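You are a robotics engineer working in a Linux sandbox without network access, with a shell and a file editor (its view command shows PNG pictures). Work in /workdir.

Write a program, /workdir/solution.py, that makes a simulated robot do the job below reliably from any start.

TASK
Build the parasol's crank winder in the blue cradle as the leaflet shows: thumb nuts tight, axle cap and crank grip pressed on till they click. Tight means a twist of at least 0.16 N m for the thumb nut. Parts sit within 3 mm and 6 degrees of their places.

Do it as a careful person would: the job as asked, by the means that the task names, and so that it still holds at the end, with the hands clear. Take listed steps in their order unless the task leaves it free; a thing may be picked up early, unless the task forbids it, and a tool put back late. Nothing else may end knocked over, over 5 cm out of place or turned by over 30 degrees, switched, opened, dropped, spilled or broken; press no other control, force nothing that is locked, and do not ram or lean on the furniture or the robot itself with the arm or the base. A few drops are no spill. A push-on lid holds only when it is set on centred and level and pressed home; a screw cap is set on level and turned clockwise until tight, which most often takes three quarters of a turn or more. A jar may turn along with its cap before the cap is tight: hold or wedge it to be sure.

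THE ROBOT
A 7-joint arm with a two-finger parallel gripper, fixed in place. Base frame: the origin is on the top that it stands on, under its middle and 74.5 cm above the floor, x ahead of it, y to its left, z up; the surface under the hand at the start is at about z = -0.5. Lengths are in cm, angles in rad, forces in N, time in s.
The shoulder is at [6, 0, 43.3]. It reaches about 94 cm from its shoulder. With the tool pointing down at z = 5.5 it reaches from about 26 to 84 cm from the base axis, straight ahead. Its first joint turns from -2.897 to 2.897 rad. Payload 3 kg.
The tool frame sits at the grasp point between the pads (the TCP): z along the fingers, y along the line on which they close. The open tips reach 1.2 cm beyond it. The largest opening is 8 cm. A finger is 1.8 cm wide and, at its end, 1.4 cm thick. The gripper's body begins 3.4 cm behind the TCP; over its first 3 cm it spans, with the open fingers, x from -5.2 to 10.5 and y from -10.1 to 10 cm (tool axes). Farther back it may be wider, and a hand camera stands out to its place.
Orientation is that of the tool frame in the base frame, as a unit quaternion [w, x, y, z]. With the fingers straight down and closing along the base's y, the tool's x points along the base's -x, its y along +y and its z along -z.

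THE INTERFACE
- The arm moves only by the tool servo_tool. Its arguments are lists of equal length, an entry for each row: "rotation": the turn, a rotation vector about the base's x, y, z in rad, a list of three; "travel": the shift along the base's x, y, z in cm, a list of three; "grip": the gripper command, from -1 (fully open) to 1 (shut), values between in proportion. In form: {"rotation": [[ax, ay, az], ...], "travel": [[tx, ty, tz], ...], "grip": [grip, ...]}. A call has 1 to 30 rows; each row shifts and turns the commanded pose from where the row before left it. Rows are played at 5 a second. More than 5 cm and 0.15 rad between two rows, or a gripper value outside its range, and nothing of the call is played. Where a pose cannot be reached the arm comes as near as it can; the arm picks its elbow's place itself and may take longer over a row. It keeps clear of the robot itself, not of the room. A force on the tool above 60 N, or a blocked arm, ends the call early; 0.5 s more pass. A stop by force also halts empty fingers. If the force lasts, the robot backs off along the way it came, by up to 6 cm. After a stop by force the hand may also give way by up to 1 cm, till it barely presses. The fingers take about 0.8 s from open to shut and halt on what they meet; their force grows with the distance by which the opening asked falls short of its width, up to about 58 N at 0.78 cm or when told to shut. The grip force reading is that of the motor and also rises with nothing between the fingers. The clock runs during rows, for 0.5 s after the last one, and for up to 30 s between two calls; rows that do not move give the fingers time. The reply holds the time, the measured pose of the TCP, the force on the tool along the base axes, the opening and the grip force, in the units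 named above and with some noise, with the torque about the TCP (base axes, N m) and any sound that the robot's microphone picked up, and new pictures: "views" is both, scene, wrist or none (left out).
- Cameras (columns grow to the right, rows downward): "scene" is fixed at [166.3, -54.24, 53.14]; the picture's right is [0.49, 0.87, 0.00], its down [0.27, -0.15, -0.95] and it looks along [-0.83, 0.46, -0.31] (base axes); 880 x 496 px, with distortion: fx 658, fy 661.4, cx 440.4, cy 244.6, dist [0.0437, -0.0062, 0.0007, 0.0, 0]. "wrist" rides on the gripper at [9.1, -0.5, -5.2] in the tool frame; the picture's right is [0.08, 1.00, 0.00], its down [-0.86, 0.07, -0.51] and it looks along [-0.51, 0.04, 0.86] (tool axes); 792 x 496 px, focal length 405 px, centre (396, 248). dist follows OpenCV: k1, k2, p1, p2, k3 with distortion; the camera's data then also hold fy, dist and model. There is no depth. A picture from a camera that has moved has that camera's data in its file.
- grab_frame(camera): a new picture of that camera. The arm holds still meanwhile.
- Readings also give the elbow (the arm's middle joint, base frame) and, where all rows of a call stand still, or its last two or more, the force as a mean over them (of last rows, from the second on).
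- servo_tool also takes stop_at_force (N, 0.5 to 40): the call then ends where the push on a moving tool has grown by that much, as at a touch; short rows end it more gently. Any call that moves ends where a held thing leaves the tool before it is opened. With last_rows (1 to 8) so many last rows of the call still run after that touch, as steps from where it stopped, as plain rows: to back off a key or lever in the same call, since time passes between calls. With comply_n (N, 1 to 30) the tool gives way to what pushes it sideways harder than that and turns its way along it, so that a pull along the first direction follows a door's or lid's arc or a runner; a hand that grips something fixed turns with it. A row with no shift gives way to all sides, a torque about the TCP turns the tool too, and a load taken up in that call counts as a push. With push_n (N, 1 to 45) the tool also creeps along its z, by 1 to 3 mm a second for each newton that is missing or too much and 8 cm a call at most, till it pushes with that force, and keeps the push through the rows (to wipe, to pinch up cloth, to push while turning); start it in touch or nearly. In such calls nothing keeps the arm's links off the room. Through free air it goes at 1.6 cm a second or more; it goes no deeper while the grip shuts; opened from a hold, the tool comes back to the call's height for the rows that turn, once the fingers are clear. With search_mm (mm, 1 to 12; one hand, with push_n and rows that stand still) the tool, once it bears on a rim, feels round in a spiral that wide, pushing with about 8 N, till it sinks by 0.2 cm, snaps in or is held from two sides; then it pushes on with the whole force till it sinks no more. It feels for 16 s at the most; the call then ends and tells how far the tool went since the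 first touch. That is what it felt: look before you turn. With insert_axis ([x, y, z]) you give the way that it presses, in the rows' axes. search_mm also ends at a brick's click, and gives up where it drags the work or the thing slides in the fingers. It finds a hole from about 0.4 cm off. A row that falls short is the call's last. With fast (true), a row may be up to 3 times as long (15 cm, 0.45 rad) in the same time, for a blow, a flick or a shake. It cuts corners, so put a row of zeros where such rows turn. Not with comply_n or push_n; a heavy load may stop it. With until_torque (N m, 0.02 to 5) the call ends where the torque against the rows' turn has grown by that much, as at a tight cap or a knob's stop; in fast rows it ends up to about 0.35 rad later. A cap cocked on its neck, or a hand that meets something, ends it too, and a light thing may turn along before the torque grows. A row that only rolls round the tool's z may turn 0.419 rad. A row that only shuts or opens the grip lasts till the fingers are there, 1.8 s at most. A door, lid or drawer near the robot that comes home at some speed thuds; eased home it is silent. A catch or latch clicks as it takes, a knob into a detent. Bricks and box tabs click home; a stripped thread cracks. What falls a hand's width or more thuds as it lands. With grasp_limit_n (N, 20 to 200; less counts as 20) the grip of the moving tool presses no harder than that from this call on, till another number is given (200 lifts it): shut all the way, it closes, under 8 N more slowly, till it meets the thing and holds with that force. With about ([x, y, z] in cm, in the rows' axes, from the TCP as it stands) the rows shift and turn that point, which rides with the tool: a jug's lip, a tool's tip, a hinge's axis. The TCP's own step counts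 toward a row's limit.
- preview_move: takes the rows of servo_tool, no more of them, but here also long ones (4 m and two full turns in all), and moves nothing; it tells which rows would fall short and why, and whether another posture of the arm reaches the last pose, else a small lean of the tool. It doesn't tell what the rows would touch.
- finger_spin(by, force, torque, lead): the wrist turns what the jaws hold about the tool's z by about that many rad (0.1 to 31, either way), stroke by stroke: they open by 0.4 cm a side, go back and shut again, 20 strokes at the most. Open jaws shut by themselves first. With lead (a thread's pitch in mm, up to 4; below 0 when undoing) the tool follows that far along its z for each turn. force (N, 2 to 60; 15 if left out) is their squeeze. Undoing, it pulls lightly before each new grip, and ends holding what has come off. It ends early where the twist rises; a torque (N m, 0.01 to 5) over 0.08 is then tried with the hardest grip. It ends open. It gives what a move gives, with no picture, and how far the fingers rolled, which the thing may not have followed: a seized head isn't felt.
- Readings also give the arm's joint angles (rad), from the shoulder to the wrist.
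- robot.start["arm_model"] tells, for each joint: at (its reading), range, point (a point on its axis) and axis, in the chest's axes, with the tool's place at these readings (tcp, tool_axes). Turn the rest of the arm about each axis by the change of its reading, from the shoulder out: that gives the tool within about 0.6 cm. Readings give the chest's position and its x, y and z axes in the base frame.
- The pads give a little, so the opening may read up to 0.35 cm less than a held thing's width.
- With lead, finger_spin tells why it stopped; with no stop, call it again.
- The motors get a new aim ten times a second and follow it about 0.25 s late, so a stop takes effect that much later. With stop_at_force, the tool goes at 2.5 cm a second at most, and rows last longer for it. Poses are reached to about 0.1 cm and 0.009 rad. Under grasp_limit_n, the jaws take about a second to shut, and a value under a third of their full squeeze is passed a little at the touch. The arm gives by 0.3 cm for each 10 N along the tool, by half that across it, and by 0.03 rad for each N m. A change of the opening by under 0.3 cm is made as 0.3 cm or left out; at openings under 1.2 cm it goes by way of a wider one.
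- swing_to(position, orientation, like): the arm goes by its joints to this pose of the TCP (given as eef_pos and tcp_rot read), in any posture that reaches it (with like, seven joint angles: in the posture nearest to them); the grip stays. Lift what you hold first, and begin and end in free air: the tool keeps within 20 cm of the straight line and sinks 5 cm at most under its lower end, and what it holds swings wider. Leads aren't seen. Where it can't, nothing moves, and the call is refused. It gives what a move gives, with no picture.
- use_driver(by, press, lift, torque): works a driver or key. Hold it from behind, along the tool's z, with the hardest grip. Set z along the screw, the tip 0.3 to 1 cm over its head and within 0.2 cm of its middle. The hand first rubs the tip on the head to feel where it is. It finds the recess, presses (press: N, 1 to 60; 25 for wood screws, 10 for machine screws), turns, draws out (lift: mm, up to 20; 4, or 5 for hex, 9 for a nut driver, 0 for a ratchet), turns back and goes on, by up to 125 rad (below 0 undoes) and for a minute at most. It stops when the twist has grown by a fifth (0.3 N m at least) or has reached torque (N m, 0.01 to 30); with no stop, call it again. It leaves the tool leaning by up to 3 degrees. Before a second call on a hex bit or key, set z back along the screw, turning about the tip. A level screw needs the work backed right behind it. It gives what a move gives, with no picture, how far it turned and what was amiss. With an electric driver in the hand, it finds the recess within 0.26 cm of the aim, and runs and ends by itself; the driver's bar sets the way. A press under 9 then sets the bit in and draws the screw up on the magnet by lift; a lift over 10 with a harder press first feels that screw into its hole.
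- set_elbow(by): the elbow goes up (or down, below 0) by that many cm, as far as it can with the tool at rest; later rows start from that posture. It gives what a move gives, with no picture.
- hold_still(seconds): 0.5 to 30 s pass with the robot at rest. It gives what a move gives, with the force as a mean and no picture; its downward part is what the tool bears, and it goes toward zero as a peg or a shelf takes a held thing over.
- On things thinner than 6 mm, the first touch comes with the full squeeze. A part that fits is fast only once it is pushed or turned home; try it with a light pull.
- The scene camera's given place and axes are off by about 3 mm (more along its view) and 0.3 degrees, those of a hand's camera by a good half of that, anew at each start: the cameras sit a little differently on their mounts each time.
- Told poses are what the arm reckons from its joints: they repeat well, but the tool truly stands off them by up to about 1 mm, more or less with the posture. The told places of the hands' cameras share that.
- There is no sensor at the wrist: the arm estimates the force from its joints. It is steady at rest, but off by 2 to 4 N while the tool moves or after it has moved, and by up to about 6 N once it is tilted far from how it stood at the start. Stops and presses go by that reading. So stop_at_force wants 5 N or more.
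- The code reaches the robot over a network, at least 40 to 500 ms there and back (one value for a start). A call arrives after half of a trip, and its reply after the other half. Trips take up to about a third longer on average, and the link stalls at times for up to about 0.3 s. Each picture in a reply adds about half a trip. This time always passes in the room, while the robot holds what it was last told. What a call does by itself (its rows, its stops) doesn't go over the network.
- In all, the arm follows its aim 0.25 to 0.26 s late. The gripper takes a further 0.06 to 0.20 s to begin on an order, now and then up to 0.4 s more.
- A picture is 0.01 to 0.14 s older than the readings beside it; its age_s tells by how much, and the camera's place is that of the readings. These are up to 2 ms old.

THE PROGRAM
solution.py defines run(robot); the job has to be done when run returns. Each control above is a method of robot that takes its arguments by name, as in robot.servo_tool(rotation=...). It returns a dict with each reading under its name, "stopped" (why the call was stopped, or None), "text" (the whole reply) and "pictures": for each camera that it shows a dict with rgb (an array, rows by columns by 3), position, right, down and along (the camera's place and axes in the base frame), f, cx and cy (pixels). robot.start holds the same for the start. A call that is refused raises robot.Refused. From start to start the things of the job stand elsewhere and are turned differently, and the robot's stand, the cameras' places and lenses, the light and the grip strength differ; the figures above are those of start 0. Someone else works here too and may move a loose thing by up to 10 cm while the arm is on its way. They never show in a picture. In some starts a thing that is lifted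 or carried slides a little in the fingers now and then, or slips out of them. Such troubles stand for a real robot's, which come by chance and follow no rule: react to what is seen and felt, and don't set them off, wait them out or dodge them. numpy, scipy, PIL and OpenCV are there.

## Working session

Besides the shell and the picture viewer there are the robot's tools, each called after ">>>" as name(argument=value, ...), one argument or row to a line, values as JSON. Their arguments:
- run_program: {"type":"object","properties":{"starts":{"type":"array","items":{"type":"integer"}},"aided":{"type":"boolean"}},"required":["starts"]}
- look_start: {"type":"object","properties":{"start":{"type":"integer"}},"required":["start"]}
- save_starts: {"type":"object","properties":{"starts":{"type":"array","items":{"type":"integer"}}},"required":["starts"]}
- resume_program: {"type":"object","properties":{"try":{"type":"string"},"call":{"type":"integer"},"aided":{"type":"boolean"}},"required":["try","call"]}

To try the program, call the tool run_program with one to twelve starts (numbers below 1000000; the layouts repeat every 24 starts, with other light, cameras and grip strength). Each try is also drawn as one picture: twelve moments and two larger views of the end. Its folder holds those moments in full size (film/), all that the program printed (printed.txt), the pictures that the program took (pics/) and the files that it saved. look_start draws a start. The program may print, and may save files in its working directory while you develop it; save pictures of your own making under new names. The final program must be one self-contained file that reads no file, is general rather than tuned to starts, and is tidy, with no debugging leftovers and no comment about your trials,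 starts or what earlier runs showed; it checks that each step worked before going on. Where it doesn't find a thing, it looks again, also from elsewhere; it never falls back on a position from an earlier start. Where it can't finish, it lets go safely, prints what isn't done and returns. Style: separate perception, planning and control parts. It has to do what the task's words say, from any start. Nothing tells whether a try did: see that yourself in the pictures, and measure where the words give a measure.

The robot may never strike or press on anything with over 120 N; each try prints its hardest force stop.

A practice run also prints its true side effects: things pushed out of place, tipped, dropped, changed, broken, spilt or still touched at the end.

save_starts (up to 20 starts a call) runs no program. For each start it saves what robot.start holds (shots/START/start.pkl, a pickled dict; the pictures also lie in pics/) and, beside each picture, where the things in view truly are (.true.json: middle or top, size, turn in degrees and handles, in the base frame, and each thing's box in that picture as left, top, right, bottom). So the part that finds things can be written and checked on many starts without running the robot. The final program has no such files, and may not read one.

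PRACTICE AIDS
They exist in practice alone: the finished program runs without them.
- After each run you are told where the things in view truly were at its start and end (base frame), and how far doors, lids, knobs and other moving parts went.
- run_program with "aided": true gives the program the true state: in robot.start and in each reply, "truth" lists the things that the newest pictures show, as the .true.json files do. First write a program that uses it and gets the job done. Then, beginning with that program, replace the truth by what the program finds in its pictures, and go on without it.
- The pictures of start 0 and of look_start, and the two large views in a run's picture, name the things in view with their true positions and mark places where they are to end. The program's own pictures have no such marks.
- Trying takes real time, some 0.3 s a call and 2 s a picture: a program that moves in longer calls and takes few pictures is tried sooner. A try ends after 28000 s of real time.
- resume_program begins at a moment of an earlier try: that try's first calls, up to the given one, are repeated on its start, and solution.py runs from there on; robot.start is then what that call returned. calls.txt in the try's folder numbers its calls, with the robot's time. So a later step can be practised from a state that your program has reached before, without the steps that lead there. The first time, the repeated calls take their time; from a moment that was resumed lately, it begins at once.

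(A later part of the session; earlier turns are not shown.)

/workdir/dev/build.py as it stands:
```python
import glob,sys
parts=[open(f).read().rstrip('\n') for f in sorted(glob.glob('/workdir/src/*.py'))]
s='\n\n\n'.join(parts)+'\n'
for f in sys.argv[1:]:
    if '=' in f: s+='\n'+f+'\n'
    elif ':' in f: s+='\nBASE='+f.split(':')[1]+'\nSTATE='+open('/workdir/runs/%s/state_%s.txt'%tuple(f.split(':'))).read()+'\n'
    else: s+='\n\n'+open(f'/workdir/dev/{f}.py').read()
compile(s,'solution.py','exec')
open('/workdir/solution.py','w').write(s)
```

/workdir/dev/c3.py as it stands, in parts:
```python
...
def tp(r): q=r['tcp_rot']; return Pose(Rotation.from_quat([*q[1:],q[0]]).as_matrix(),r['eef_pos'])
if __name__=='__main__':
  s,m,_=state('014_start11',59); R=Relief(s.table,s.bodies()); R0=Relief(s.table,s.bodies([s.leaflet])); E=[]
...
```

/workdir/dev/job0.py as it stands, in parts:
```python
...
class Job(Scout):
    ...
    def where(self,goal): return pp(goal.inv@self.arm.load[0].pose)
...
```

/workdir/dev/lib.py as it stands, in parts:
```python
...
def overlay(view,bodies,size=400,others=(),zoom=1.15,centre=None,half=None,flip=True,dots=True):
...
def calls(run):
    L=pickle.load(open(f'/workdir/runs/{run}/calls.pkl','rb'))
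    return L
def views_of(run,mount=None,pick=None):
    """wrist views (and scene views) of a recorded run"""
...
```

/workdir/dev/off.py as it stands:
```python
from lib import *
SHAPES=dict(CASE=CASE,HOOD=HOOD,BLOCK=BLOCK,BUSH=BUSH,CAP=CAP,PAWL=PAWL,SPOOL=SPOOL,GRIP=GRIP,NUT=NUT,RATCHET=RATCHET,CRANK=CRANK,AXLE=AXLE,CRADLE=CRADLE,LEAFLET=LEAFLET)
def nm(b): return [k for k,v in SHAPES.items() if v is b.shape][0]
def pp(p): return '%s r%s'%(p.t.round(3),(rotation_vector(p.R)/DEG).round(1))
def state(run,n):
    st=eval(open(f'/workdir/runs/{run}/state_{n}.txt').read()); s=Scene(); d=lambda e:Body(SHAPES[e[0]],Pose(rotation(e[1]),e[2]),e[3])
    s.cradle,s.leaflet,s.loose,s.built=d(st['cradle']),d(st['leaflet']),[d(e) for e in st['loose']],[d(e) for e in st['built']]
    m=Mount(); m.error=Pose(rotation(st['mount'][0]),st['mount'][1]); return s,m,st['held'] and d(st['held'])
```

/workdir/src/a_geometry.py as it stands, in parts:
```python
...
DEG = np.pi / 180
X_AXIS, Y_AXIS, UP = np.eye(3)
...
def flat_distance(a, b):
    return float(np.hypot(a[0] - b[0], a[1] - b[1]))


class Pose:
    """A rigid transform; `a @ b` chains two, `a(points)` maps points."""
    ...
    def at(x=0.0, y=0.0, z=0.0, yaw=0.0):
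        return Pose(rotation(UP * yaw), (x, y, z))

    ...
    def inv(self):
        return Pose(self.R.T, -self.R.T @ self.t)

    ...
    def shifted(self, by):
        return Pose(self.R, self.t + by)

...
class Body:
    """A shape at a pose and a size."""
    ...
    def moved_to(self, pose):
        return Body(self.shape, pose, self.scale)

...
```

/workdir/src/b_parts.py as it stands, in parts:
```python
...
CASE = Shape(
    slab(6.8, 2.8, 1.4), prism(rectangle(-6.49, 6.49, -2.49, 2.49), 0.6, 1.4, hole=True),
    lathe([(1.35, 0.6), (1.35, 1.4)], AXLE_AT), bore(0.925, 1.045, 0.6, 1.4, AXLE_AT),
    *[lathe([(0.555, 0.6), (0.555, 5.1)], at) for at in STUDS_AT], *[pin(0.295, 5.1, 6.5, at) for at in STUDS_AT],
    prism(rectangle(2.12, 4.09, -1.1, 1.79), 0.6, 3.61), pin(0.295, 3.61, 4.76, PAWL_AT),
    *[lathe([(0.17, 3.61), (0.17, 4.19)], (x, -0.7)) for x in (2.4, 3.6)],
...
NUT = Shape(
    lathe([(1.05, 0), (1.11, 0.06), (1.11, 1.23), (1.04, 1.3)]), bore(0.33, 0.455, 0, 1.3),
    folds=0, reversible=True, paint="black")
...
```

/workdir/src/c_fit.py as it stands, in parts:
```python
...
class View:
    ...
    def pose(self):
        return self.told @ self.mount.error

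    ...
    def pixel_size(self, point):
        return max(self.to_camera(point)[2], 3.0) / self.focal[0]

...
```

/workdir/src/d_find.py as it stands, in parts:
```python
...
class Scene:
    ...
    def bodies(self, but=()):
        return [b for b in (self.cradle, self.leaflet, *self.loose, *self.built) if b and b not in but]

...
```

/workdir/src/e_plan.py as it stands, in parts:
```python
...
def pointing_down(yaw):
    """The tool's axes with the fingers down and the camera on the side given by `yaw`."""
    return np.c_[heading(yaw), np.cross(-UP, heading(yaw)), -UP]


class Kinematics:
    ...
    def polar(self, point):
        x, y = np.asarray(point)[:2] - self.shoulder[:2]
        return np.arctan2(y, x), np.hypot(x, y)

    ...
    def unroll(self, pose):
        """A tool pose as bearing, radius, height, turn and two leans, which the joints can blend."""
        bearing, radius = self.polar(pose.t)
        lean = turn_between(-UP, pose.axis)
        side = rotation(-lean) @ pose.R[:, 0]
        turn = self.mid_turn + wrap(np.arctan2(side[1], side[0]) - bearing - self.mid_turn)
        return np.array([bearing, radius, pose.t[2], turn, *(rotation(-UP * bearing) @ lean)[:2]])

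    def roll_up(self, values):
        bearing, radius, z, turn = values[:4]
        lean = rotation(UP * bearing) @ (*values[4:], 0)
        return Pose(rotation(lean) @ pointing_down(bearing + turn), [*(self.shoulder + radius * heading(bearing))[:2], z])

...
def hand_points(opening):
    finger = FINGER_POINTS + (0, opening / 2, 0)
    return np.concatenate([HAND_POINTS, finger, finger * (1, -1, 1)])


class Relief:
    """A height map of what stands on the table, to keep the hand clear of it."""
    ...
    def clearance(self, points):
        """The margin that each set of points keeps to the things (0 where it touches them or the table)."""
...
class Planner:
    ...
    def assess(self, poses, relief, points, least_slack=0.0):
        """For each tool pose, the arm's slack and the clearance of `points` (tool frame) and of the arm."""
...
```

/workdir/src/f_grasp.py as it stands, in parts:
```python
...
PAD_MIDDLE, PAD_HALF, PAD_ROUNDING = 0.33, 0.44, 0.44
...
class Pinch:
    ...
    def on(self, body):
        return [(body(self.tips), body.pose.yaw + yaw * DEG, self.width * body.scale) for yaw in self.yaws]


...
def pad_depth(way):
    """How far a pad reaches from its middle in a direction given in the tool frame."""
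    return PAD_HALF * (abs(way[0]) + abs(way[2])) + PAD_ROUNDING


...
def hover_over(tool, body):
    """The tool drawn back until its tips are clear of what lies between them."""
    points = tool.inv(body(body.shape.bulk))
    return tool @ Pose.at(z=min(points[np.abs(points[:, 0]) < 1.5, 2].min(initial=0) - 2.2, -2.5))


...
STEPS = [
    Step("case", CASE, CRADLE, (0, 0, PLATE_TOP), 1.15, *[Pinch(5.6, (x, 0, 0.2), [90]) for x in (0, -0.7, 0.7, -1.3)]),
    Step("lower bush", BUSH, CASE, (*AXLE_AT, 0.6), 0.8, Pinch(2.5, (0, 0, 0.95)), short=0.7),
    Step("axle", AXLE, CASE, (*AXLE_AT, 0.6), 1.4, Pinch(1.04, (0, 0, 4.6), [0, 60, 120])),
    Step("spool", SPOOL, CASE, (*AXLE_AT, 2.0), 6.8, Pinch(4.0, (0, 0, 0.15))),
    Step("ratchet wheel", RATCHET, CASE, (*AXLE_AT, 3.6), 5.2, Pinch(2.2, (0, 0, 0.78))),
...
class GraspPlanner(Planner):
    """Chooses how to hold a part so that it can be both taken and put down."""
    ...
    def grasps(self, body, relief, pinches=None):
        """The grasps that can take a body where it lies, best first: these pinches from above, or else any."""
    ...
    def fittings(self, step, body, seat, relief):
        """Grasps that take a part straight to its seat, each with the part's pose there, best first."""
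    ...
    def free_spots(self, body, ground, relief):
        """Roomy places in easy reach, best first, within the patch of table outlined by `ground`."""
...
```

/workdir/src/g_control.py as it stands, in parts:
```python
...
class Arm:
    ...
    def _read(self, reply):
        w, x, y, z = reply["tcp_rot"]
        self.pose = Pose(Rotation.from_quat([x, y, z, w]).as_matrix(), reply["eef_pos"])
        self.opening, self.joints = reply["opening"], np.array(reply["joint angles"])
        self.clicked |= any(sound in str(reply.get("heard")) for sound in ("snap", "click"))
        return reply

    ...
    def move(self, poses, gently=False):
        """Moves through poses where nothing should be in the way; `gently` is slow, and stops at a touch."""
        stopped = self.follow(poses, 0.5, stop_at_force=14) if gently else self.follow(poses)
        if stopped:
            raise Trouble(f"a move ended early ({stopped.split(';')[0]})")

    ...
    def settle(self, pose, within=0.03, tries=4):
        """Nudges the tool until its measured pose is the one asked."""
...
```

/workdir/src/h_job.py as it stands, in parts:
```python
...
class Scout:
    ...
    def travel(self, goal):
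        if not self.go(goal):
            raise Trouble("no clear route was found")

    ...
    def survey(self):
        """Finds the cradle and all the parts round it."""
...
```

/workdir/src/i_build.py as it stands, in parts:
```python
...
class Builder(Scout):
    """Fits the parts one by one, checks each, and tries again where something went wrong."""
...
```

```bash
cd /workdir && grep -B4 -A2 "passed its limit" runs/032_start9/calls_log.txt | sed 's/stops so far.* N //' | cut -c1-330; dev/brief 32 | sed -n '/032_start9/,$p'
```

```text
272 servo_ 953.5 [0.02, 0.01, -0.05]  -> [51.27, 14.2, 8.09] F [-0.4, 3.2, 2.7] Tz 0.02 op 2.02 41.9
273 servo_ 954.6 [-0.01, 0.02, -0.03]  -> [51.26, 14.21, 8.09] F [-0.1, 3.5, 1.7] Tz -0.02 op 2.02 41.9
274 servo_ 955.7 [-0.01, 0.01, -0.03]  -> [51.24, 14.2, 7.98] F [0.8, 3.1, 2.0] Tz -0.03 op 2.02 42.2
275 servo_ 957.4 [0.0, 0.0, -1.86] {'stop_at_force': 10} -> [51.26, 14.22, 7.96] F [0.6, 0.6, 1.4] Tz -0.06 op 2.02 41.9 stopped in row 4: the force on the tool changed by as much as was asked; the commanded pose now lies on the row's line, as far along as the tool got
276 servo_ 972.1 [0.0, 0.0, 0.0] {'push_n': 10, 'search_mm': 3, 'insert_axis': [0, 0, -1]} -> [51.15, 14.27, 7.71] F [-0.27, 1.34, 9.12] Tz 0.0 op 2.01 41.8 the tool went since the first touch: [-0.13, 0.04, -0.24] (the readings are from after the stop); the commanded pose is now the measured one
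277 servo_ 974.2 [0.0, 0.0, -1.53] {'stop_at_force': 25} -> [51.24, 14.22, 7.72] F [0.2, 3.5, 1.7] Tz -0.01 op 2.01 42.1 stopped in row 6: the force on the tool changed by as much as was asked; the commanded pose now lies on the row's line, as far along as the tool got
278 servo_ 976.1 [0.0, -0.0, 1.22] {'stop_at_force': 14} -> [51.28, 14.22, 8.89] F [0.9, 2.7, 0.6] Tz -0.21 op 2.01 41.8 stops so far: 1, the hardest at 86 N
--
379 servo_ 1271.1 [0.02, -0.01, 0.03]  -> [51.33, 14.3, 7.94] F [-0.2, 2.4, 1.8] Tz -0.08 op 2.01 42.0 stops so far: 1, the hardest at 86 N
380 servo_ 1272.2 [0.02, -0.01, -0.03]  -> [51.41, 14.31, 7.92] F [1.5, 2.9, 0.3] Tz -0.18 op 2.01 41.4 stops so far: 1, the hardest at 86 N
381 servo_ 1273.8 [0.0, 0.0, -1.86] {'stop_at_force': 10} -> [51.48, 14.26, 7.73] F [1.4, 2.0, 1.4] Tz -0.1 op 2.01 42.7 stopped in row 3: the force on the tool changed by as much as was asked; the commanded pose now lies on the row's line, as far along as the tool got
382 servo_ 1291.1 [0.0, 0.0, 0.0] {'push_n': 10, 'search_mm': 3, 'insert_axis': [0, 0, -1]} -> [51.77, 14.42, 7.7] F [-0.44, 2.14, 8.78] Tz -0.03 op 2.01 41.7 the tool went since the first touch: [0.31, 0.16, -0.01] stops so far: 1, the hardest at 86 N
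383 servo_ 1293.3 [0.0, 0.0, -1.67] {'stop_at_force': 25} -> [52.11, 14.89, 7.69] F [0.5, 1.8, 1.2] Tz -0.07 op 2.01 42.3 (the readings are from after the stop); the commanded pose is now the measured one
384 servo_ 1294.4 [0.0, 0.0, 0.0] {'grasp_limit_n': 200} -> [52.09, 14.91, 7.69] F [-0.06, 1.39, 1.28] Tz -0.04 op 2.01 42.0 stops so far: 2, the hardest at 648 N
385 servo_ 1297.1 [0.0, 0.0, 1.63] {'stop_at_force': 14} -> [52.03, 14.86, 9.28] F [0.8, 3.5, 1.3] Tz -0.14 op 2.01 42.0 stops so far: 2, the hardest at 648 N
## 032_start9
[19 p19] search Search RATCHET .42 [41.67 4.67 -.73] r[-. .2 22.7]
 case S 55: [32 p23] held .39 1176 [.07 .04 .02] r[-.1 .3 -.1]
 axle S 140: [78 p33] measure .39 .45 moved [.01 .02 -.02] tilt .05 low .45
[86 p35] held .46 354 [.08 .02 -.02] r[-.2 -1.1 -2.3]
 hood S 275: [156 p57] aside tilt 21
 first thumb nut S 338: first thumb nut: it has not come tight
 first thumb nut S 384: [230 p70] measure .25 .25 moved [-.17 .29 .01] tilt .12 low 6.56
[230 p70] forget NUT
first thumb nut: it is not where it was seen
 first thumb nut S 390: [235 p73] search Search NUT None
[235 p73] search FallenSearch NUT None
[239 p78] search Search NUT None
[245 p82] search FallenSearch NUT None
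[261 p94] search Search NUT None
[269 p98] held .49 228 [-.02 .01 -.04] r[.2 .2 -.]
[275 p98] lowered [.01 -.01 1.28] drop .00 False | [276 p98] searched [-.1 .04 1.03]
[277 p98] pushed [-.01 -.01 1.04] False
[279 p99] held .48 225 [-.04 . -.14] r[. -.1 -.1]
[285 p99] lowered [-. -.04 1.18] drop .00 False | [286 p99] searched [.2 -.31 1.16]
[287 p99] pushed [.15 -.41 1.18] False
first thumb nut: it does not go on
 first thumb nut S 506: [305 p103] lowered [-.02 .03 1.22] drop .00 False | [306 p103] searched [-.27 .27 1.09]
[307 p103] pushed [-.3 .41 1.02] False
[314 p104] lowered [-.04 .01 1.18] drop .00 False | [315 p104] searched [.28 -. 1.18]
[316 p104] pushed [.25 -.06 1.18] False
first thumb nut: it does not go on
 first thumb nut S 548: [337 p108] lowered [-.09 .04 1.25] drop .00 False | [338 p108] searched [-.08 -.17 1.06]
[339 p108] pushed [-.08 -.27 1.04] False
[341 p109] held .61 225 [-.03 .03 -.21] r[.2 1. 1.6]
[347 p109] lowered [-.03 .04 1.27] drop .00 False | [348 p109] searched [.19 .27 1.24]
[349 p109] pushed [.27 .22 1.25] False
first thumb nut: it does not go on
 first thumb nut S 594: [371 p113] lowered [-.02 .02 1.13] drop .00 False | [372 p113] searched [.1 .33 1.]
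[373 p113] pushed [.22 .31 .9] False
[375 p114] held .57 239 [.02 .05 -.31] r[.3 1.1 .5]
[381 p114] lowered [.11 -.02 1.2] drop .00 False | [382 p114] searched [.4 .14 1.17]
[383 p114] pushed [.74 .61 1.16] False
first thumb nut: it does not go on
 first thumb nut S 641: [405 p118] lowered [.02 -.03 1.21] drop .00 False | [406 p118] searched [.25 -.23 1.1]
[407 p118] pushed [.23 -.32 1.01] False
[415 p119] lowered [.03 .07 1.16] drop .00 False | [416 p119] searched [-. -.32 1.14]
[417 p119] pushed [-.1 -.33 1.14] False
first thumb nut: it does not go on
 first thumb nut S 688: [434 p123] lowered [-.01 .02 1.19] drop .00 False | [435 p123] searched [-.09 -.24 1.08]
[436 p123] pushed [-.2 -.14 1.05] False
[443 p124] lowered [-.01 . 1.13] drop .00 False | [444 p124] searched [.26 -.09 1.09]
[445 p124] pushed [.2 -.15 1.12] False
first thumb nut: it does not go on
Stopped: gave up on the first thumb nut. Not fitted: ['first thumb nut', 'second thumb nut', 'upper bush', 'crank arm', 'axle cap', 'crank grip']
 withdrawal S 729: real 2408 cpu 135 pics 124
```

```bash
cd /workdir && awk '$1>=205 && $1<=229' runs/032_start9/calls_log.txt | sed 's/stops so far.* N //;s/the commanded pose.*//' | cut -c1-250; dev/lg 032_start9 | sed -n '/STATE 338/,/STATE 384/p'; cd dev; cat > v11.py <<'E'
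from off import *
L=calls('032_start9'); k=0
for n,kw,r in L[1:]:
    if 'eef_pos' in r:
        k+=1
        if k in (276,383): print(k,[l for l in r['text'].split('\n')][-3:])
ims=[]
run='032_start9'; s,m,_=state(run,384); W,_=views_of(run,m,pick=[68,69,70,71,98,114]); c=s.built[0]([-5.6,0,6.2])
b=Body(NUT,s.built[0].pose@Pose.at(-5.6*s.scale,0,5.4*s.scale),s.scale)
for v in W:
    ims.append(overlay(v,[b],size=400,centre=c,half=2.5/v.pixel_size(c)))
    print(v.n,[(t['name'],t['centre'],t['tilt'],t['foot_top_z']) for t in v.truth if flat_distance(t['centre'],c)<1.5])
print(b.pose.t)
cv2.imwrite('/workdir/view/a.png',np.vstack([np.hstack(ims[:3]),np.hstack(ims[3:])]))
E
python3 v11.py
```

```text
205 servo_ 642.7 [0.0, 0.0, 1.16] {'stop_at_force': 14} -> [40.78, 29.05, 1.76] F [0.6, 3.3, 0.7] Tz -0.04 op 2.02 42.4
206 servo_ 647.0 [10.64, -14.75, 7.12]  -> [51.45, 14.26, 8.94] F [-0.7, 3.5, 0.1] Tz 0.01 op 2.02 42.1
207 servo_ 648.9 [-0.01, 0.01, -0.9]  -> [51.4, 14.3, 8.01] F [0.4, 1.8, 2.5] Tz -0.02 op 2.02 41.7
208 servo_ 650.0 [-0.02, -0.05, 0.01]  -> [51.39, 14.31, 8.02] F [0.2, 1.3, 2.4] Tz -0.02 op 2.02 41.6
209 servo_ 651.1 [-0.02, -0.05, 0.0]  -> [51.35, 14.19, 8.02] F [0.6, 2.0, 1.6] Tz 0.03 op 2.02 41.6
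210 servo_ 652.2 [0.01, 0.02, 0.0]  -> [51.35, 14.19, 8.02] F [0.5, 2.0, 1.6] Tz 0.03 op 2.02 42.3
211 servo_ 653.3 [0.01, 0.02, 0.0]  -> [51.42, 14.27, 8.01] F [0.6, 2.2, 1.2] Tz -0.05 op 2.02 41.8
212 servo_ 655.8 [0.0, 0.0, -1.86] {'stop_at_force': 10} -> [51.42, 14.26, 7.16] F [-0.4, 0.9, 3.2] Tz 0.12 op 2.02 42.5 stopped in row 8: the force on the tool changed by as much as was asked; 
213 servo_ 657.1 [0.0, 0.0, 0.0] {'grasp_limit_n': 200} -> [51.43, 14.26, 7.15] F [0.36, 0.96, 2.27] Tz 0.11 op 2.92 0.2
214 servo_ 658.6 [-0.0, -0.01, 2.5]  -> [51.38, 14.24, 9.63] F [-1.0, 1.9, 2.8] Tz -0.12 op 2.92 0.1
215 servo_ 665.5 [-0.12, -0.01, 0.05]  -> [51.4, 14.27, 9.61] F [0.4, 2.3, 1.3] Tz -0.08 op 2.92 0.0
216 servo_ 667.6 [0.0, 0.0, -2.5] {'stop_at_force': 14} -> [51.44, 14.25, 7.1] F [0.7, 0.9, 0.7] Tz 0.05 op 2.92 0.1
217 servo_ 668.7 [-0.09, -0.01, 0.07]  -> [51.29, 14.21, 7.2] F [1.2, 0.9, 2.1] Tz 0.05 op 2.92 0.0
218 servo_ 669.8 [0.0, 0.02, 0.01]  -> [51.29, 14.2, 7.2] F [1.2, 0.9, 1.2] Tz 0.03 op 2.92 0.0
219 servo_ 676.5 [0.0, 0.0, -0.07] {'grasp_limit_n': 20} -> [51.35, 14.28, 7.16] F [-0.1, -0.2, 0.0] Tz -0.04 op 2.82 0.0
220 servo_ 683.3 [0.0, 0.0, -0.07] {'grasp_limit_n': 20} -> [51.33, 14.28, 7.12] F [0.4, 0.6, 0.8] Tz -0.15 op 2.92 0.0
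221 servo_ 690.2 [0.0, 0.0, -0.07] {'grasp_limit_n': 20} -> [51.33, 14.35, 7.03] F [2.9, 3.1, 2.5] Tz -0.04 op 2.86 0.1
222 servo_ 696.9 [0.0, 0.0, -0.07] {'grasp_limit_n': 20} -> [51.38, 14.25, 6.92] F [1.3, 0.7, 2.0] Tz -0.05 op 2.86 0.0
223 servo_ 703.5 [0.0, 0.0, -0.07] {'grasp_limit_n': 20} -> [51.35, 14.23, 6.89] F [1.0, 2.5, 1.9] Tz -0.06 op 2.92 0.1
224 servo_ 710.2 [0.0, 0.0, -0.07] {'grasp_limit_n': 20} -> [51.32, 14.29, 6.78] F [1.2, 1.2, 0.6] Tz -0.1 op 2.86 0.1
225 servo_ 716.9 [0.0, 0.0, -0.07] {'grasp_limit_n': 20} -> [51.38, 14.17, 6.77] F [1.7, 1.3, 0.5] Tz 0.01 op 2.86 0.1
226 finger 778.2  {'by': 31, 'force': 20, 'torque': 0.28, 'lead': np.float64(0.9677918149789788)} -> [51.39, 14.25, 6.61] F [0.09, 1.3, 1.49] Tz -0.03 op 3.26 0.0 fingers rolled: 17.977 strokes: 6
227 servo_ 779.7 [0.0, 0.0, 2.54]  -> [51.34, 14.26, 9.19] F [0.9, 0.6, 1.8] Tz -0.14 op 3.26 0.0
228 servo_ 782.2 [0.0, 0.0, 0.0]  -> [51.46, 14.27, 9.17] F [-0.9, 1.4, 1.0] Tz -0.06 op 3.26 0.1
229 servo_ 784.0 [0.01, -1.22, 3.54]  -> [51.38, 13.06, 12.75] F [0.8, 0.6, 1.1] Tz -0.08 op 8.01 0.1
[193 p64] ===== first thumb nut STATE 338
[197 p66] measure .59 .59 moved [.02 .02 -.02] tilt .06 low .05
[197 p66] direct [. -. 1.4] r[. -179.9 -.] tilt .00 [51.31 14.23 5.27] r[. . -12.4]
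[204 p67] closed 2.02 want 2.13 [-.07 .07 .01] r[.1 .1 -.1]
[206 p68] held .57 229 [-. . -.] r[. .2 .1]
[206 p68] host CASE .45 116 [-.01 . -.] r[-. -. .]
[212 p68] lowered [.06 .04 .5] drop .00 False
[225 p68] twirled .50 12
first thumb nut: it has not come tight
[228 p68] ===== first thumb nut STATE 384
276 ['chest axes: [[1.0, 0.0, 0.0], [0.0, 1.0, 0.0], [0.0, 0.0, 1.0]]', 'stops so far: 1, the hardest at 86 N', 'stopped in row 2: the force on the tool passed its limit at 86 N (the readings are from after the stop); the commanded pose is now the measured one']
383 ['chest axes: [[1.0, -0.0001, 0.0], [0.0001, 1.0, 0.0], [0.0, 0.0, 1.0]]', 'stops so far: 2, the hardest at 648 N', 'stopped in row 7: the force on the tool passed its limit at 648 N (the readings are from after the stop); the commanded pose is now the measured one']
68 [('thumb nut', [51.3, 14.3, 8.1], 0, [7.4, 8.7])]
69 [('thumb nut', [51.3, 14.3, 5.8], 0, [5.2, 6.4])]
70 [('thumb nut', [51.3, 14.3, 5.8], 0, [5.2, 6.4])]
71 [('thumb nut', [51.3, 14.3, 5.8], 0, [5.2, 6.4])]
98 [('thumb nut', [51.3, 14.3, 5.8], 0, [5.2, 6.4]), ('thumb nut', [51.3, 14.3, 8.2], 0, [7.6, 8.9])]
114 [('thumb nut', [51.3, 14.3, 5.8], 0, [5.2, 6.4]), ('thumb nut', [51.4, 14.1, 8.4], 0, [7.8, 9.0])]
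[51.296 14.237  5.263]
```

View /workdir/view/a.png

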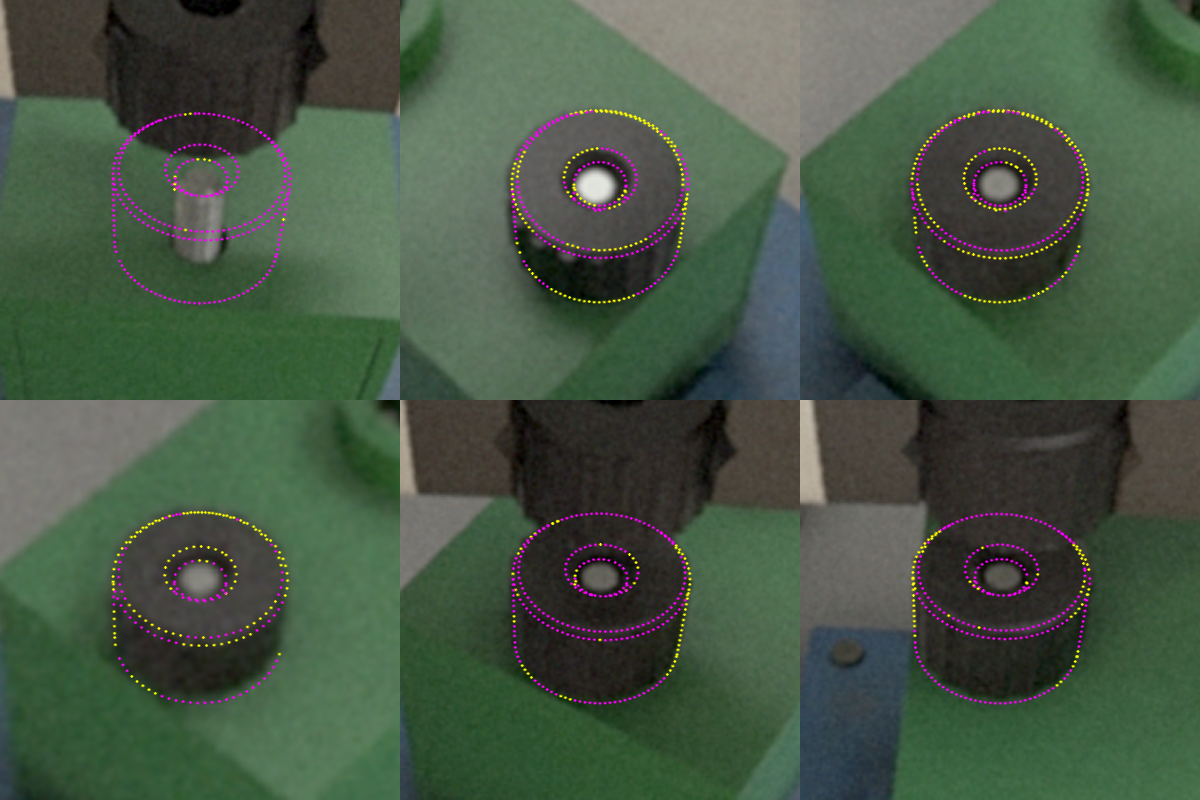

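```bash
cd /workdir && dev/brief 32 | sed '/032_start9/,$d' | cut -c1-170 | uniq | awk '/## /{n=0} {n++; if(n<48) print}'
```

```text
## 032_start2
 axle S 151: [84 p35] measure .42 .49 moved [-.02 .01 .12] tilt .13 low .56
 pawl S 250: [141 p53] aside tilt 0
pawl: it slipped out of the fingers
 pawl S 269: [154 p57] search Search PAWL .66 [4.82 -48.43 -.6] r[. . -165.8]
[156 p59] measure .34 .34 moved [-.26 .02 .] tilt .03 low .06
[156 p59] forget PAWL
pawl: something near it has moved
 pawl S 286: [159 p62] search Search PAWL .63 [-1.96 -47.68 -.6] r[. -. -148.4]
 hood S 331: [183 p70] aside tilt 21
 second thumb nut S 440: second thumb nut: it has not come tight
 second thumb nut S 484: [289 p89] measure .56 .56 moved [-.1 .07 -.47] tilt .47 low 6.33
[293 p89] twirled .03 12
second thumb nut: it has not come tight
 second thumb nut S 502: [303 p91] twirled 0 12
second thumb nut: it has not come tight
 second thumb nut S 517: [314 p93] twirled 0 12
second thumb nut: it has not come tight
 second thumb nut S 533: [327 p95] twirled 0 12
 upper bush S 557: [339 p101] host HOOD .68 665 [-.07 -.17 .01] r[. -. .3]
 crank arm S 600: crank arm: it slipped out of the fingers
 crank arm S 617: [372 p109] search Search CRANK .51 [8.62 -46.84 -.62] r[.1 .1 -110.5]
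[374 p111] aside tilt 7
 crank grip S 720: [457 p130] host CRANK .69 332 [-.11 .08 .] r[2.1 .4 .7]
 crank's turn S 765: The winder is built.
 withdrawal S 765: real 1787 cpu 124 pics 130
  call 420 heard: snap;  call 454 heard: snap;
## 032_start5
 case S 71: [31 p24] aside tilt 21
 case S 95: [50 p27] aside tilt 21
 case S 121: [63 p30] aside tilt 21
case: a move ended early (out of reach)
 case S 140: [82 p33] aside tilt 0
 case S 174: [94 p36] forget BUSH
case: something near it has moved
 case S 180: [99 p39] search Search BUSH .65 [41.76 -2.51 -.5] r[-.1 -.1 -.4]
[101 p41] aside tilt 0
 case S 211: [112 p44] aside tilt 0
 case S 230: [122 p47] aside tilt 0
Stopped: gave up on the case. Not fitted: ['case', 'lower bush', 'axle', 'spool', 'ratchet wheel', 'pawl', 'hood', 'first thumb nut', 'second thumb nut', 'upper bush', 'c
 withdrawal S 250: real 421 cpu 126 pics 48

## 032_start6
 case S 68: [28 p24] forget CAP
case: something near it has moved
 case S 74: [34 p27] search Search CAP .74 [21.21 9.58 -.8] r[-. -. 6.9]
 ratchet wheel S 227: ratchet wheel: it slipped out of the fingers
 ratchet wheel S 244: [132 p57] search Search RATCHET .53 [46.39 7.51 -.82] r[-. -. 51.8]
 hood S 326: [176 p71] aside tilt 21
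 crank arm S 527: [309 p98] aside tilt 7
 axle cap S 581: [341 p107] aside tilt 21
axle cap: no clear route was found
 axle cap S 611: axle cap: no clear route was found
 axle cap S 625: axle cap: no clear route was found
 axle cap S 639: axle cap: no clear route was found
 axle cap S 653: axle cap: no clear route was found
 axle cap S 667: axle cap: no clear route was found
 axle cap S 681: axle cap: no clear route was found
 axle cap S 695: axle cap: no clear route was found
Stopped: gave up on the axle cap. Not fitted: ['axle cap', 'crank grip']
 withdrawal S 709: withdrawal: no clear route was found
 withdrawal S 723: withdrawal: no clear route was found
 withdrawal S 737: withdrawal: no clear route was found
 withdrawal S 751: withdrawal: no clear route was found
 withdrawal S 765: withdrawal: no clear route was found
 withdrawal S 779: withdrawal: no clear route was found
 withdrawal S 793: withdrawal: no clear route was found
 withdrawal S 807: withdrawal: no clear route was found
real 1331 cpu 126 pics 108

## 032_start8
[25 p20] search Search RATCHET .43 [57.94 46.49 -.06] r[.1 -.1 24.4]
 case S 63: case: it slipped out of the fingers
 case S 84: [40 p23] down [.18 .01 2.13]
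[44 p25] measure .24 .24 moved [1.69 1.72 -.43] tilt .78 low 1.61
[44 p25] forget CASE
case: it is not where it was seen
 case S 96: [49 p28] search Search CASE .56 [68.25 28.19 -.25] r[.3 -.1 -140.5]
[59 p32] held .48 1099 [-.01 . -.05] r[. .4 -.]
 lower bush S 141: [73 p36] aside tilt 14
 ratchet wheel S 281: ratchet wheel: it slipped out of the fingers
 ratchet wheel S 300: [172 p61] search Search RATCHET None
[172 p61] search FallenSearch RATCHET .48 [50.87 27.01 8.14] r[-4.2 11. -146.3]
[174 p63] measure .41 .48 moved [-.01 .03 .05] tilt 8.83 low 8.13
[174 p63] aside tilt 0
 pawl S 367: [207 p72] aside tilt 21
 hood S 453: [240 p81] measure .44 .44 moved [-.03 -.06 -.05] tilt .42 low -.02
[255 p83] lowered [.01 -.01 1.66] drop .40 False | [256 p83] searched [-.1 .01 .15]
[257 p83] pushed [-.15 -.04 .16] False
 first thumb nut S 490: first thumb nut: it has not come tight
 first thumb nut S 535: [298 p91] measure .66 .66 moved [.03 -.03 -.54] tilt .33 low 6.27
[302 p91] twirled .02 12
first thumb nut: it has not come tight
 first thumb nut S 550: [312 p93] twirled 0 12
first thumb nut: it has not come tight
 first thumb nut S 565: [321 p95] twirled .02 12
first thumb nut: it has not come tight
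 first thumb nut S 579: [331 p97] twirled 0 12
first thumb nut: it has not come tight
 first thumb nut S 594: [341 p99] twirled .02 12
first thumb nut: it has not come tight
 first thumb nut S 609: [351 p101] twirled .00 12
 second thumb nut S 629: second thumb nut: it has not come tight
 second thumb nut S 672: [390 p109] measure .33 .33 moved [-.18 .23 -.21] tilt 3.04 low 6.58
[390 p109] forget NUT
second thumb nut: it is not where it was seen
 second thumb nut S 679: [395 p112] search Search NUT None
[395 p112] search FallenSearch NUT None
[402 p118] search Search NUT None
[409 p122] search FallenSearch NUT None
[425 p134] search Search NUT None
second thumb nut: it was not found
 second thumb nut S 763: [429 p137] search Search NUT None
[429 p137] search FallenSearch NUT .38 [60.18 27.02 -1.11] r[-44.1 -60.8 -9.4]
[431 p139] measure .25 .25 moved [-.49 1.26 -.12] tilt 90.01 low -1.95
[431 p139] forget NUT
second thumb nut: it is not where it was seen
```

```bash
cd /workdir && dev/lg 032_start5 | grep "aside\|cradle\|closed\|down" | cut -c1-150; grep "preview" runs/032_start5/calls_log.txt | sed 's/row [0-9, ]* (/(/;s/(1 is at the shoulder)//' | cut -c1-150 | tail -12; echo; dev/lg 032_start6 | sed -n '/STATE 581/,/STATE 611/p'; awk '/^338 /{p=1} p' runs/032_start6/calls_log.txt | sed 's/(1 is at the shoulder)//;s/, [0-9, ]* (/.. (/' | head -24 | cut -c1-220
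```

```text
[29 p22] cradle 1.00 [48.605 -17.808 -.533] 1.08 [-.21 -.14 -.03] r[-.1 .1 .2]
[31 p24] aside [4.82 .64 5.76] r[131.4 100.9 -24.8] tilt 21.00 [24. -10.03 -.53] r[-. -. -100.]
[37 p25] closed 3.76 want 3.88 [-.09 .01 -.] r[-.1 . .]
[42 p25] down [.08 -.07 .07]
[50 p27] aside [6.16 .03 5.73] r[20.8 -158. 4.1] tilt 21.00 [24. -10.03 -.53] r[-. -. -100.]
[55 p28] closed 1.08 want 1.23 [-.03 -.03 -.09] r[.1 -.1 .1]
[58 p28] down [.05 -.08 .05]
[63 p30] aside [-6.05 .05 4.11] r[80.4 139.4 -15.3] tilt 21.00 [44. 5.97 -.53] r[. . -40.]
[68 p31] closed 1.20 want 1.24 [-.07 .04 -.05] r[.2 . -.2]
[75 p31] down [.06 -.06 -.08]
[82 p33] aside [4.46 -.51 3.63] r[142.8 -109.5 .1] tilt .00 [44. 5.97 -.53] r[. . -40.]
[88 p34] closed 4.52 want 4.50 [. .02 -.02] r[-.4 .3 -.5]
[90 p34] down [.08 .04 .06]
[101 p41] aside [4.46 -.51 3.71] r[-142.7 109.5 -.5] tilt .00 [44. 5.97 -.53] r[. . -40.]
[105 p42] closed 4.52 want 4.51 [-.02 .02 -.11] r[-.3 -. .1]
[108 p42] down [-.01 -.03 .07]
[112 p44] aside [4.46 -.51 3.62] r[142.7 -109.5 .1] tilt .00 [44. 5.97 -.53] r[. . -40.]
[116 p45] closed 4.52 want 4.50 [-.02 .05 -.03] r[. -.1 -.3]
[118 p45] down [. -.04 .01]
[122 p47] aside [4.46 -.51 3.62] r[142.8 -109.6 .2] tilt .00 [44. 5.97 -.53] r[. . -40.]
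[127 p48] closed 4.52 want 4.50 [-.02 .07 .01] r[.2 .2 -.1]
[129 p48] down [.03 -.02 .]
  preview would fall short: (row 1: the arm would meet the robot's body; short by 0.7 cm and 0.07 rad; another posture of the arm reaches the last pos

[338 p105] ===== axle cap STATE 581
[341 p107] measure .75 .75 moved [-.04 .05 -.1] tilt .11 low -.02
[341 p107] aside [.11 .03 1.43] r[173. 22.8 -32.] tilt 21.00 [30. 30. -.88] r[. . 20.]
[347 p108] closed 1.90 want 2.01 [-.05 -.03 .01] r[.1 -. -.1]
axle cap: no clear route was found
[347 p108] ===== axle cap STATE 611
338 set_el 959.7  {'by': 30} -> [51.68, 25.18, 17.08] F [0.6, 0.2, 0.0] Tz -0.05 op 7.97 0.0 out of reach, approached as far as the arm can: row 1
  pic 105 wrist
339 servo_ 964.8 [-27.01, -18.04, -10.0]  -> [24.69, 7.09, 7.14] F [-0.1, -0.2, -1.2] Tz -0.07 op 7.97 0.0
  pic 106 wrist
340 servo_ 972.0 [10.59, 10.05, 1.01]  -> [35.3, 17.19, 8.03] F [-0.3, -0.7, -1.4] Tz -0.04 op 7.97 0.0
341 servo_ 974.7 [-12.44, -6.53, 0.21]  -> [22.82, 10.65, 8.24] F [0.1, 0.0, -1.3] Tz 0.1 op 7.97 0.1
  pic 107 wrist
342 servo_ 981.2 [-0.67, -0.96, -5.46]  -> [22.14, 9.76, 2.78] F [0.0, -0.7, -1.4] Tz 0.09 op 3.36 0.0
  pic 108 wrist
343 servo_ 983.0 [-0.75, -0.18, -1.97] {'stop_at_force': 14} -> [21.43, 9.53, 0.91] F [-0.5, -1.1, -0.8] Tz 0.04 op 3.36 0.1
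344 servo_ 984.0 [-0.0, 0.04, -0.01]  -> [21.43, 9.52, 0.87] F [-0.7, -0.8, -1.0] Tz 0.09 op 3.36 0.1
345 servo_ 984.7 [-0.0, 0.04, 0.02]  -> [21.43, 9.54, 0.86] F [-0.7, -0.9, -0.9] Tz 0.09 op 3.36 0.0
346 servo_ 986.1 [-0.14, 0.01, -0.37] {'stop_at_force': 7} -> [21.22, 9.66, 0.54] F [-0.9, -0.2, -0.1] Tz -0.01 op 3.36 0.0 stopped in row 2: the force on the tool changed by as much as was asked; the commanded pose now 
347 servo_ 987.2 [0.0, 0.0, 0.0] {'grasp_limit_n': 200} -> [21.23, 9.63, 0.54] F [-1.01, -0.86, -0.26] Tz 0.12 op 1.9 58.0
  preview would fall short: row 13.. (row 13: joint 5, 6 at its end ; short by 1.5 cm and 0.017 rad; another posture of the arm reaches the last pose)
  preview would fall short: row 15.. (row 15: joint 5, 6 at its end ; short by 1.4 cm and 0.017 rad; another posture of the arm reaches the last pose)
  preview would fall short: row 12.. (row 12: joint 5, 6 at its end ; short by 0.9 cm and 0.017 rad; another posture of the arm reaches the last pose)
  preview would fall short: row 16.. (row 16: joint 5, 6 at its end ; short by 0.1 cm and 0.087 rad; another posture of the arm reaches the last pose)
  preview would fall short: row 9.. (row 9: joint 5, 6 at its end ; short by 1.6 cm and 0.052 rad; another posture of the arm reaches the last pose)
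  preview would fall short: row 16.. (row 16: joint 5, 6 at its end ; short by 1.1 cm and 0.105 rad; another posture of the arm reaches the last pose)
  preview would fall short: row 15.. (row 15: joint 5, 6 at its end ; short by 1.8 cm and 0.087 rad; another posture of the arm reaches the last pose)
  preview would fall short: row 16.. (row 16: joint 5, 6 at its end ; short by 1.0 cm and 0.052 rad; another posture of the arm reaches the last pose)
  preview would fall short: row 10.. (row 10: joint 5, 6 at its end ; short by 2.0 cm and 0.017 rad; another posture of the arm reaches the last pose)
  preview would fall short: row 9.. (row 9: joint 5, 6 at its end ; short by 1.3 cm and 0.035 rad; another posture of the arm reaches the last pose)
```

```bash
cd /workdir/dev && cat > v12.py <<'E'
from off import *
for run,n in (('031_start5',88),('032_start5',230)):
    s,m,_=state(run,n); P=GraspPlanner(calls(run)[0][2]); body=[b for b in s.loose if b.shape is CASE][0]; step=STEPS[0]
    relief=Relief(s.table,s.bodies([body])); host=s.cradle
    seat=Pose.at(*host(step.seat + step.entry * UP), host.pose.yaw).shifted(-step.entry * host.scale * UP)
    G=P.grasps(body, relief, [place for pinch in step.pinches for place in pinch.on(body)]); print(run,len(G),pp(seat),pp(body.pose))
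    for g in G:
        tool=seat@g.hold; way=[tool.shifted(UP*z) for z in (step.entry+2,0.1)]
        sl,cl=P.assess(way,relief,hand_points(g.width+0.8)); print(pp(g.hold),sl,cl,P.kinematics.unroll(tool)[3]/DEG)
        for b in s.bodies([body]):
            if g in G[:2] and Relief(s.table,[b]).clearance(way[1](hand_points(g.width+0.8)))==0: print('   blocked by',nm(b))
L=calls('032_start6'); k=0
for n,kw,r in L[1:]:
    if 'eef_pos' in r:
        k+=1
        if 338<=k<=343: print(k,r['joint angles'])
print(L[0][2]['arm_model']['range'])
E
python3 v12.py
```

```text
031_start5 3 [ 48.602 -17.795   0.272] r[  0.    0.  -46.7] [ 39.513 -33.988  -0.551] r[-0.1 -0.1 80.6]
[ 0.    -0.003  1.426] r[-179.8    0.     0. ] [1. 1.] [2.   0.25] 335.98207066344685
[-0.756 -0.003  1.426] r[  -0.  -180.    -0.3] [1. 1.] [2.   0.25] 155.59456449902362
[-1.404 -0.003  1.426] r[  -0.  -180.    -0.3] [1. 1.] [2.   0.25] 155.25295870979295
032_start5 0 [ 48.605 -17.808   0.328] r[  0.    0.  -47.1] [43.977  5.907 -0.537] r[  0.1   0.1 -39.8]
338 [0.869, 0.424, -0.332, 2.307, 0.318, 0.449, 1.424]
339 [0.511, 0.454, 0.091, 2.981, 0.67, -0.042, 1.028]
340 [0.494, 0.483, -0.147, 2.724, -0.852, -0.089, -0.99]
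341 [0.253, 0.403, -0.002, 2.946, -1.084, 0.086, -1.489]
342 [0.66, 0.862, -0.417, 2.571, -1.888, -0.4, -1.122]
343 [0.393, 0.873, -0.257, 2.616, -1.709, -0.278, -1.248]
[[-2.86234, 2.86234], [-1.72788, 1.72788], [-2.86234, 2.86234], [0.10472, 3.03687], [-2.86234, 2.86234], [-0.57596, 3.12414], [-3.64774, 2.07694]]
```

```bash
cd /workdir/dev && cat > v13.py <<'E'
from off import *
def plan_pic(s,extra=(),spots=(),k=6):
    R=Relief(s.table,s.bodies()+list(extra)); im=R.layers[0].astype(np.float32); im=np.where(im>0,90+np.clip(im/8,0,160),0).astype(np.uint8); im=cv2.cvtColor(im,cv2.COLOR_GRAY2BGR)
    for i,p in enumerate(spots):
        c=((p[:2]-R.CORNER)/R.CELL).astype(int)[::-1]; cv2.putText(im,str(i),tuple(c.tolist()),0,1.2,(0,255,255),3)
    return cv2.resize(im[440:1340,400:1300][::-1,::-1],(500,500),interpolation=cv2.INTER_AREA)
if __name__=='__main__':
  ims=[]
  for run,n in (('032_start5',71),('032_start5',95),('032_start5',230)):
    s,m,_=state(run,n); P=GraspPlanner(calls(run)[0][2]); body=[b for b in s.loose if b.shape is CASE][0]; step=STEPS[0]
    places=np.array(eval(open(f'/workdir/runs/{run}/state_{n}.txt').read())['places'])
    relief=Relief(s.table,s.bodies([body])); host=s.cradle
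    seat=Pose.at(*host(step.seat + step.entry * UP), host.pose.yaw).shifted(-step.entry * host.scale * UP)
    spots=list(itertools.islice(P.free_spots(body,places,relief),8)); print(n,np.array(spots)[:,:2].tolist())
    for sp in spots:
        ok=[yaw for yaw in range(0,360,20) for b in [body.moved_to(Pose.at(*sp,yaw*DEG))] if relief.clearance(b(b.shape.bulk)+0.2*UP)>=1 and P.fittings(step,b,seat,relief)]
        print('  ',sp[:2],ok)
    ims.append(plan_pic(s,spots=spots))
    for pin in step.pinches:
      for place in pin.on(body):
        for flip in (0,np.pi):
            axes=pointing_down(place[1]+flip+np.pi/2); tool=Pose(axes,place[0]+UP*pad_depth(axes[2]))@Pose.at(z=-PAD_MIDDLE)
            print('    ',pin.tips[0],round(flip),P.assess([tool],relief,hand_points(place[2]+0.7)),Relief(s.table,[body]).clearance(tool(hand_points(place[2]+1.4))),end='')
      print()
  cv2.imwrite('/workdir/view/a.png',np.hstack(ims))
E
python3 v13.py | sed 's/array//g;s/  */ /g'
```

```text
71 [[64.0, -34.03394079057574], [62.0, -14.033940790575741], [46.0, 3.966059209424259], [24.0, -10.033940790575741]]
 [ 64. -34.034] []
 [ 62. -14.034] []
 [46. 3.966] []
 [ 24. -10.034] []
 0 0 (([-0.388]), ([0.])) 0.125 0 3 (([-0.388]), ([0.])) 0.125
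 -0.7 0 (([-0.39]), ([0.])) 0.5 -0.7 3 (([-0.39]), ([0.])) 0.0
 0.7 0 (([-0.387]), ([0.])) 0.0 0.7 3 (([-0.387]), ([0.])) 0.0
 -1.3 0 (([-0.394]), ([0.])) 0.5 -1.3 3 (([-0.394]), ([0.])) 0.0
95 [[44.0, 5.966059209424259], [62.0, -14.033940790575741], [64.0, -34.03394079057574], [24.0, -10.033940790575741]]
 [44. 5.966] [340]
 [ 62. -14.034] []
 [ 64. -34.034] []
 [ 24. -10.034] []
 0 0 (([-0.52]), ([0.])) 0.0 0 3 (([-0.52]), ([0.])) 0.0
 -0.7 0 (([-0.548]), ([0.])) 0.0 -0.7 3 (([-0.548]), ([0.])) 0.0
 0.7 0 (([-0.488]), ([0.])) 0.0 0.7 3 (([-0.488]), ([0.])) 0.0
 -1.3 0 (([-0.571]), ([0.])) 0.0 -1.3 3 (([-0.571]), ([0.])) 0.0
230 [[44.0, 5.966059209424259], [50.0, -0.033940790575741175], [62.0, -14.033940790575741], [64.0, -34.03394079057574], [24.0, -10.033940790575741]]
 [44. 5.966] [340]
 [50. -0.034] []
 [ 62. -14.034] []
 [ 64. -34.034] []
 [ 24. -10.034] []
 0 0 (([1.]), ([0.])) 0.125 0 3 (([1.]), ([0.])) 0.125
 -0.7 0 (([1.]), ([0.])) 0.5 -0.7 3 (([1.]), ([0.])) 0.0
 0.7 0 (([1.]), ([0.])) 0.0 0.7 3 (([1.]), ([0.])) 0.0
 -1.3 0 (([1.]), ([0.])) 0.5 -1.3 3 (([1.]), ([0.])) 0.0
```

View /workdir/view/a.png

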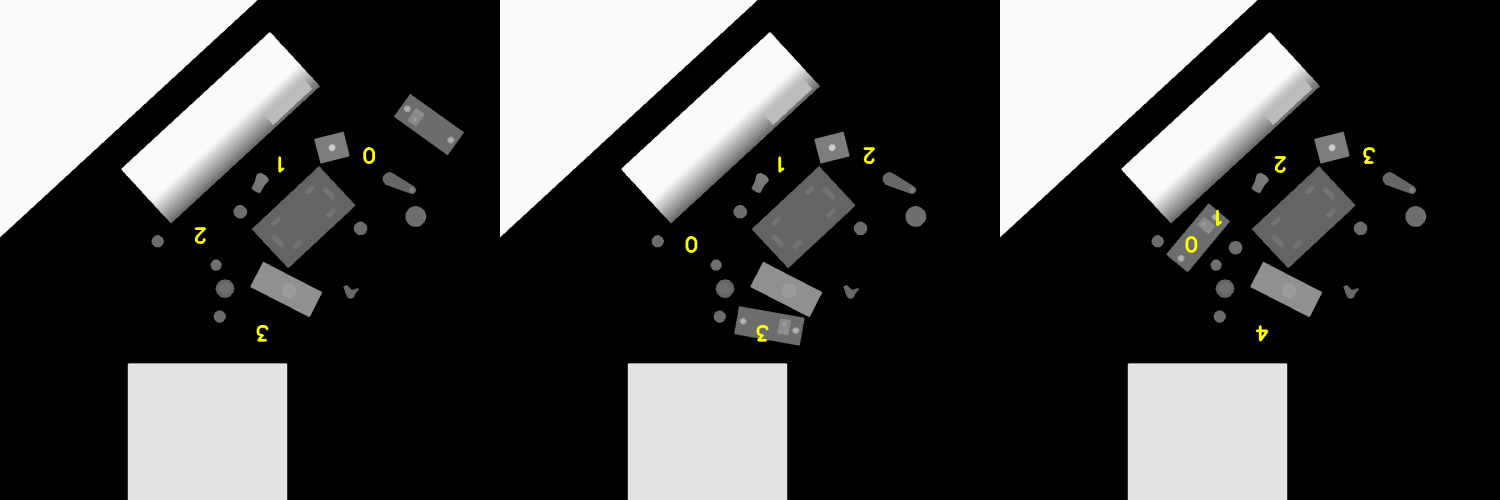

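```bash
cd /workdir && cat > dev/x1.py <<'E'
def _build(self):
    self.survey(); arm=self.arm; step=STEPS[len(self.scene.built)]; seat=self.seat(step); K=self.planner.kinematics
    nut=[b for b in self.scene.loose if b.shape is NUT][-1]
    start=K.roll_up([*K.polar(seat.t), seat.t[2] + 1.45, K.mid_turn+1.0, 0, 0]); arm.width=W=2.2*nut.scale+0.75
    self.travel(hover_over(start,nut)); arm.move([start],gently=True); arm.settle(start,within=0.05,tries=2)
    R=arm.robot
    def call(tag,rolls,g,**o):
        r=R.servo_tool(rotation=[[0,0,-a] for a in rolls],travel=[[0,0,0]]*len(rolls),grip=[g]*len(rolls),**o); p=arm.pose; arm._read(r)
        print(tag,'Tz',r['wrist_torque'][2],'rolled %.3f'%(p.inv@arm.pose).yaw,'op',r['opening'],r['gripper_force'],str(r['stopped'])[:60],r.get('heard')); return r
    go=1-2*W/8
    for lim in (20,200,200):
        call('pre',[0.03,0.03],go); call('still',[0,0,0],go); call('shut',[0],1,grasp_limit_n=lim)
        for k in range(4): call('roll',[0.04],1)
        call('still',[0,0,0],1); call('roll',[0.1]*3,1); call('still',[0,0,0],1)
        call('open',[0],go); call('still',[0,0,0],go); call('back',[-0.26]*2,go)
    call('pre',[0.03,0.03],go); call('shut',[0],1); call('until',[0.05]*20,1,until_torque=0.2); call('open',[0],go);
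    call('until-open',[0.05]*20,go,until_torque=0.2)
Builder.build=_build
Builder.leave=lambda self: True
E
python3 dev/build.py 032_start9:384 TRIES=8 dbg x1 rec
```

```text
(no output)
```

>>> resume_program(
  try="032_start9",
  call=384,
  aided=true,
)

```text
start 9: the program ran to its end; ended at 857 s after 50 calls; force stops 0; side effects: none; picture: runs/033_start9/film.png
truly, at the start (base frame, cm): green winder case middle [22.7, 43.2, 2.3], turned 140.0 degrees; brass bush middle [35.2, 6.8, -0.2], turned -122.0 degrees; hex axle middle [75.0, 13.5, 3.5], turned -166.0 degrees; cord spool middle [70.5, -9.8, -0.1], turned -106.0 degrees; ratchet wheel middle [41.7, 4.7, -0.2], turned 143.0 degrees; red pawl middle [36.7, 29.7, -0.3], turned 9.0 degrees; green hood middle [87.9, 5.6, 1.5], turned -10.0 degrees; brass bush middle [87.5, 14.3, -0.2], turned -98.0 degrees; crank arm middle [46.8, 27.0, 0.5], turned 112.0 degrees; thumb nut middle [40.7, 29.0, -0.2], turned -51.0 degrees; thumb nut middle [40.6, 14.0, -0.2], turned -125.0 degrees; red axle cap middle [62.3, 24.3, -0.1], turned -5.0 degrees; crank grip middle [43.4, 18.0, 0.2], turned 120.0 degrees
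truly, at the end (base frame, cm): green winder case middle [56.6, 13.2, 3.1], turned -12.0 degrees; hex axle middle [56.0, 13.3, 4.5], turned -132.0 degrees; green hood middle [56.6, 13.2, 3.7], turned -12.0 degrees; brass bush middle [87.5, 14.3, -0.2], turned -98.0 degrees; crank arm middle [46.8, 27.0, 0.5], turned 112.0 degrees; thumb nut middle [51.3, 14.3, 5.8], turned -129.0 degrees; thumb nut middle [40.6, 14.0, -0.2], turned -125.0 degrees; red axle cap middle [62.3, 24.3, -0.1], turned -5.0 degrees; crank grip middle [43.4, 18.0, 0.2], turned 120.0 degrees; wooden axle block middle [75.0, 13.5, 0.4], turned -23.0 degrees; leaflet middle [66.8, 42.4, 12.4], turned -13.0 degrees
[48 p1] ===== withdrawal STATE 434
real 154 cpu 0 pics 1
```

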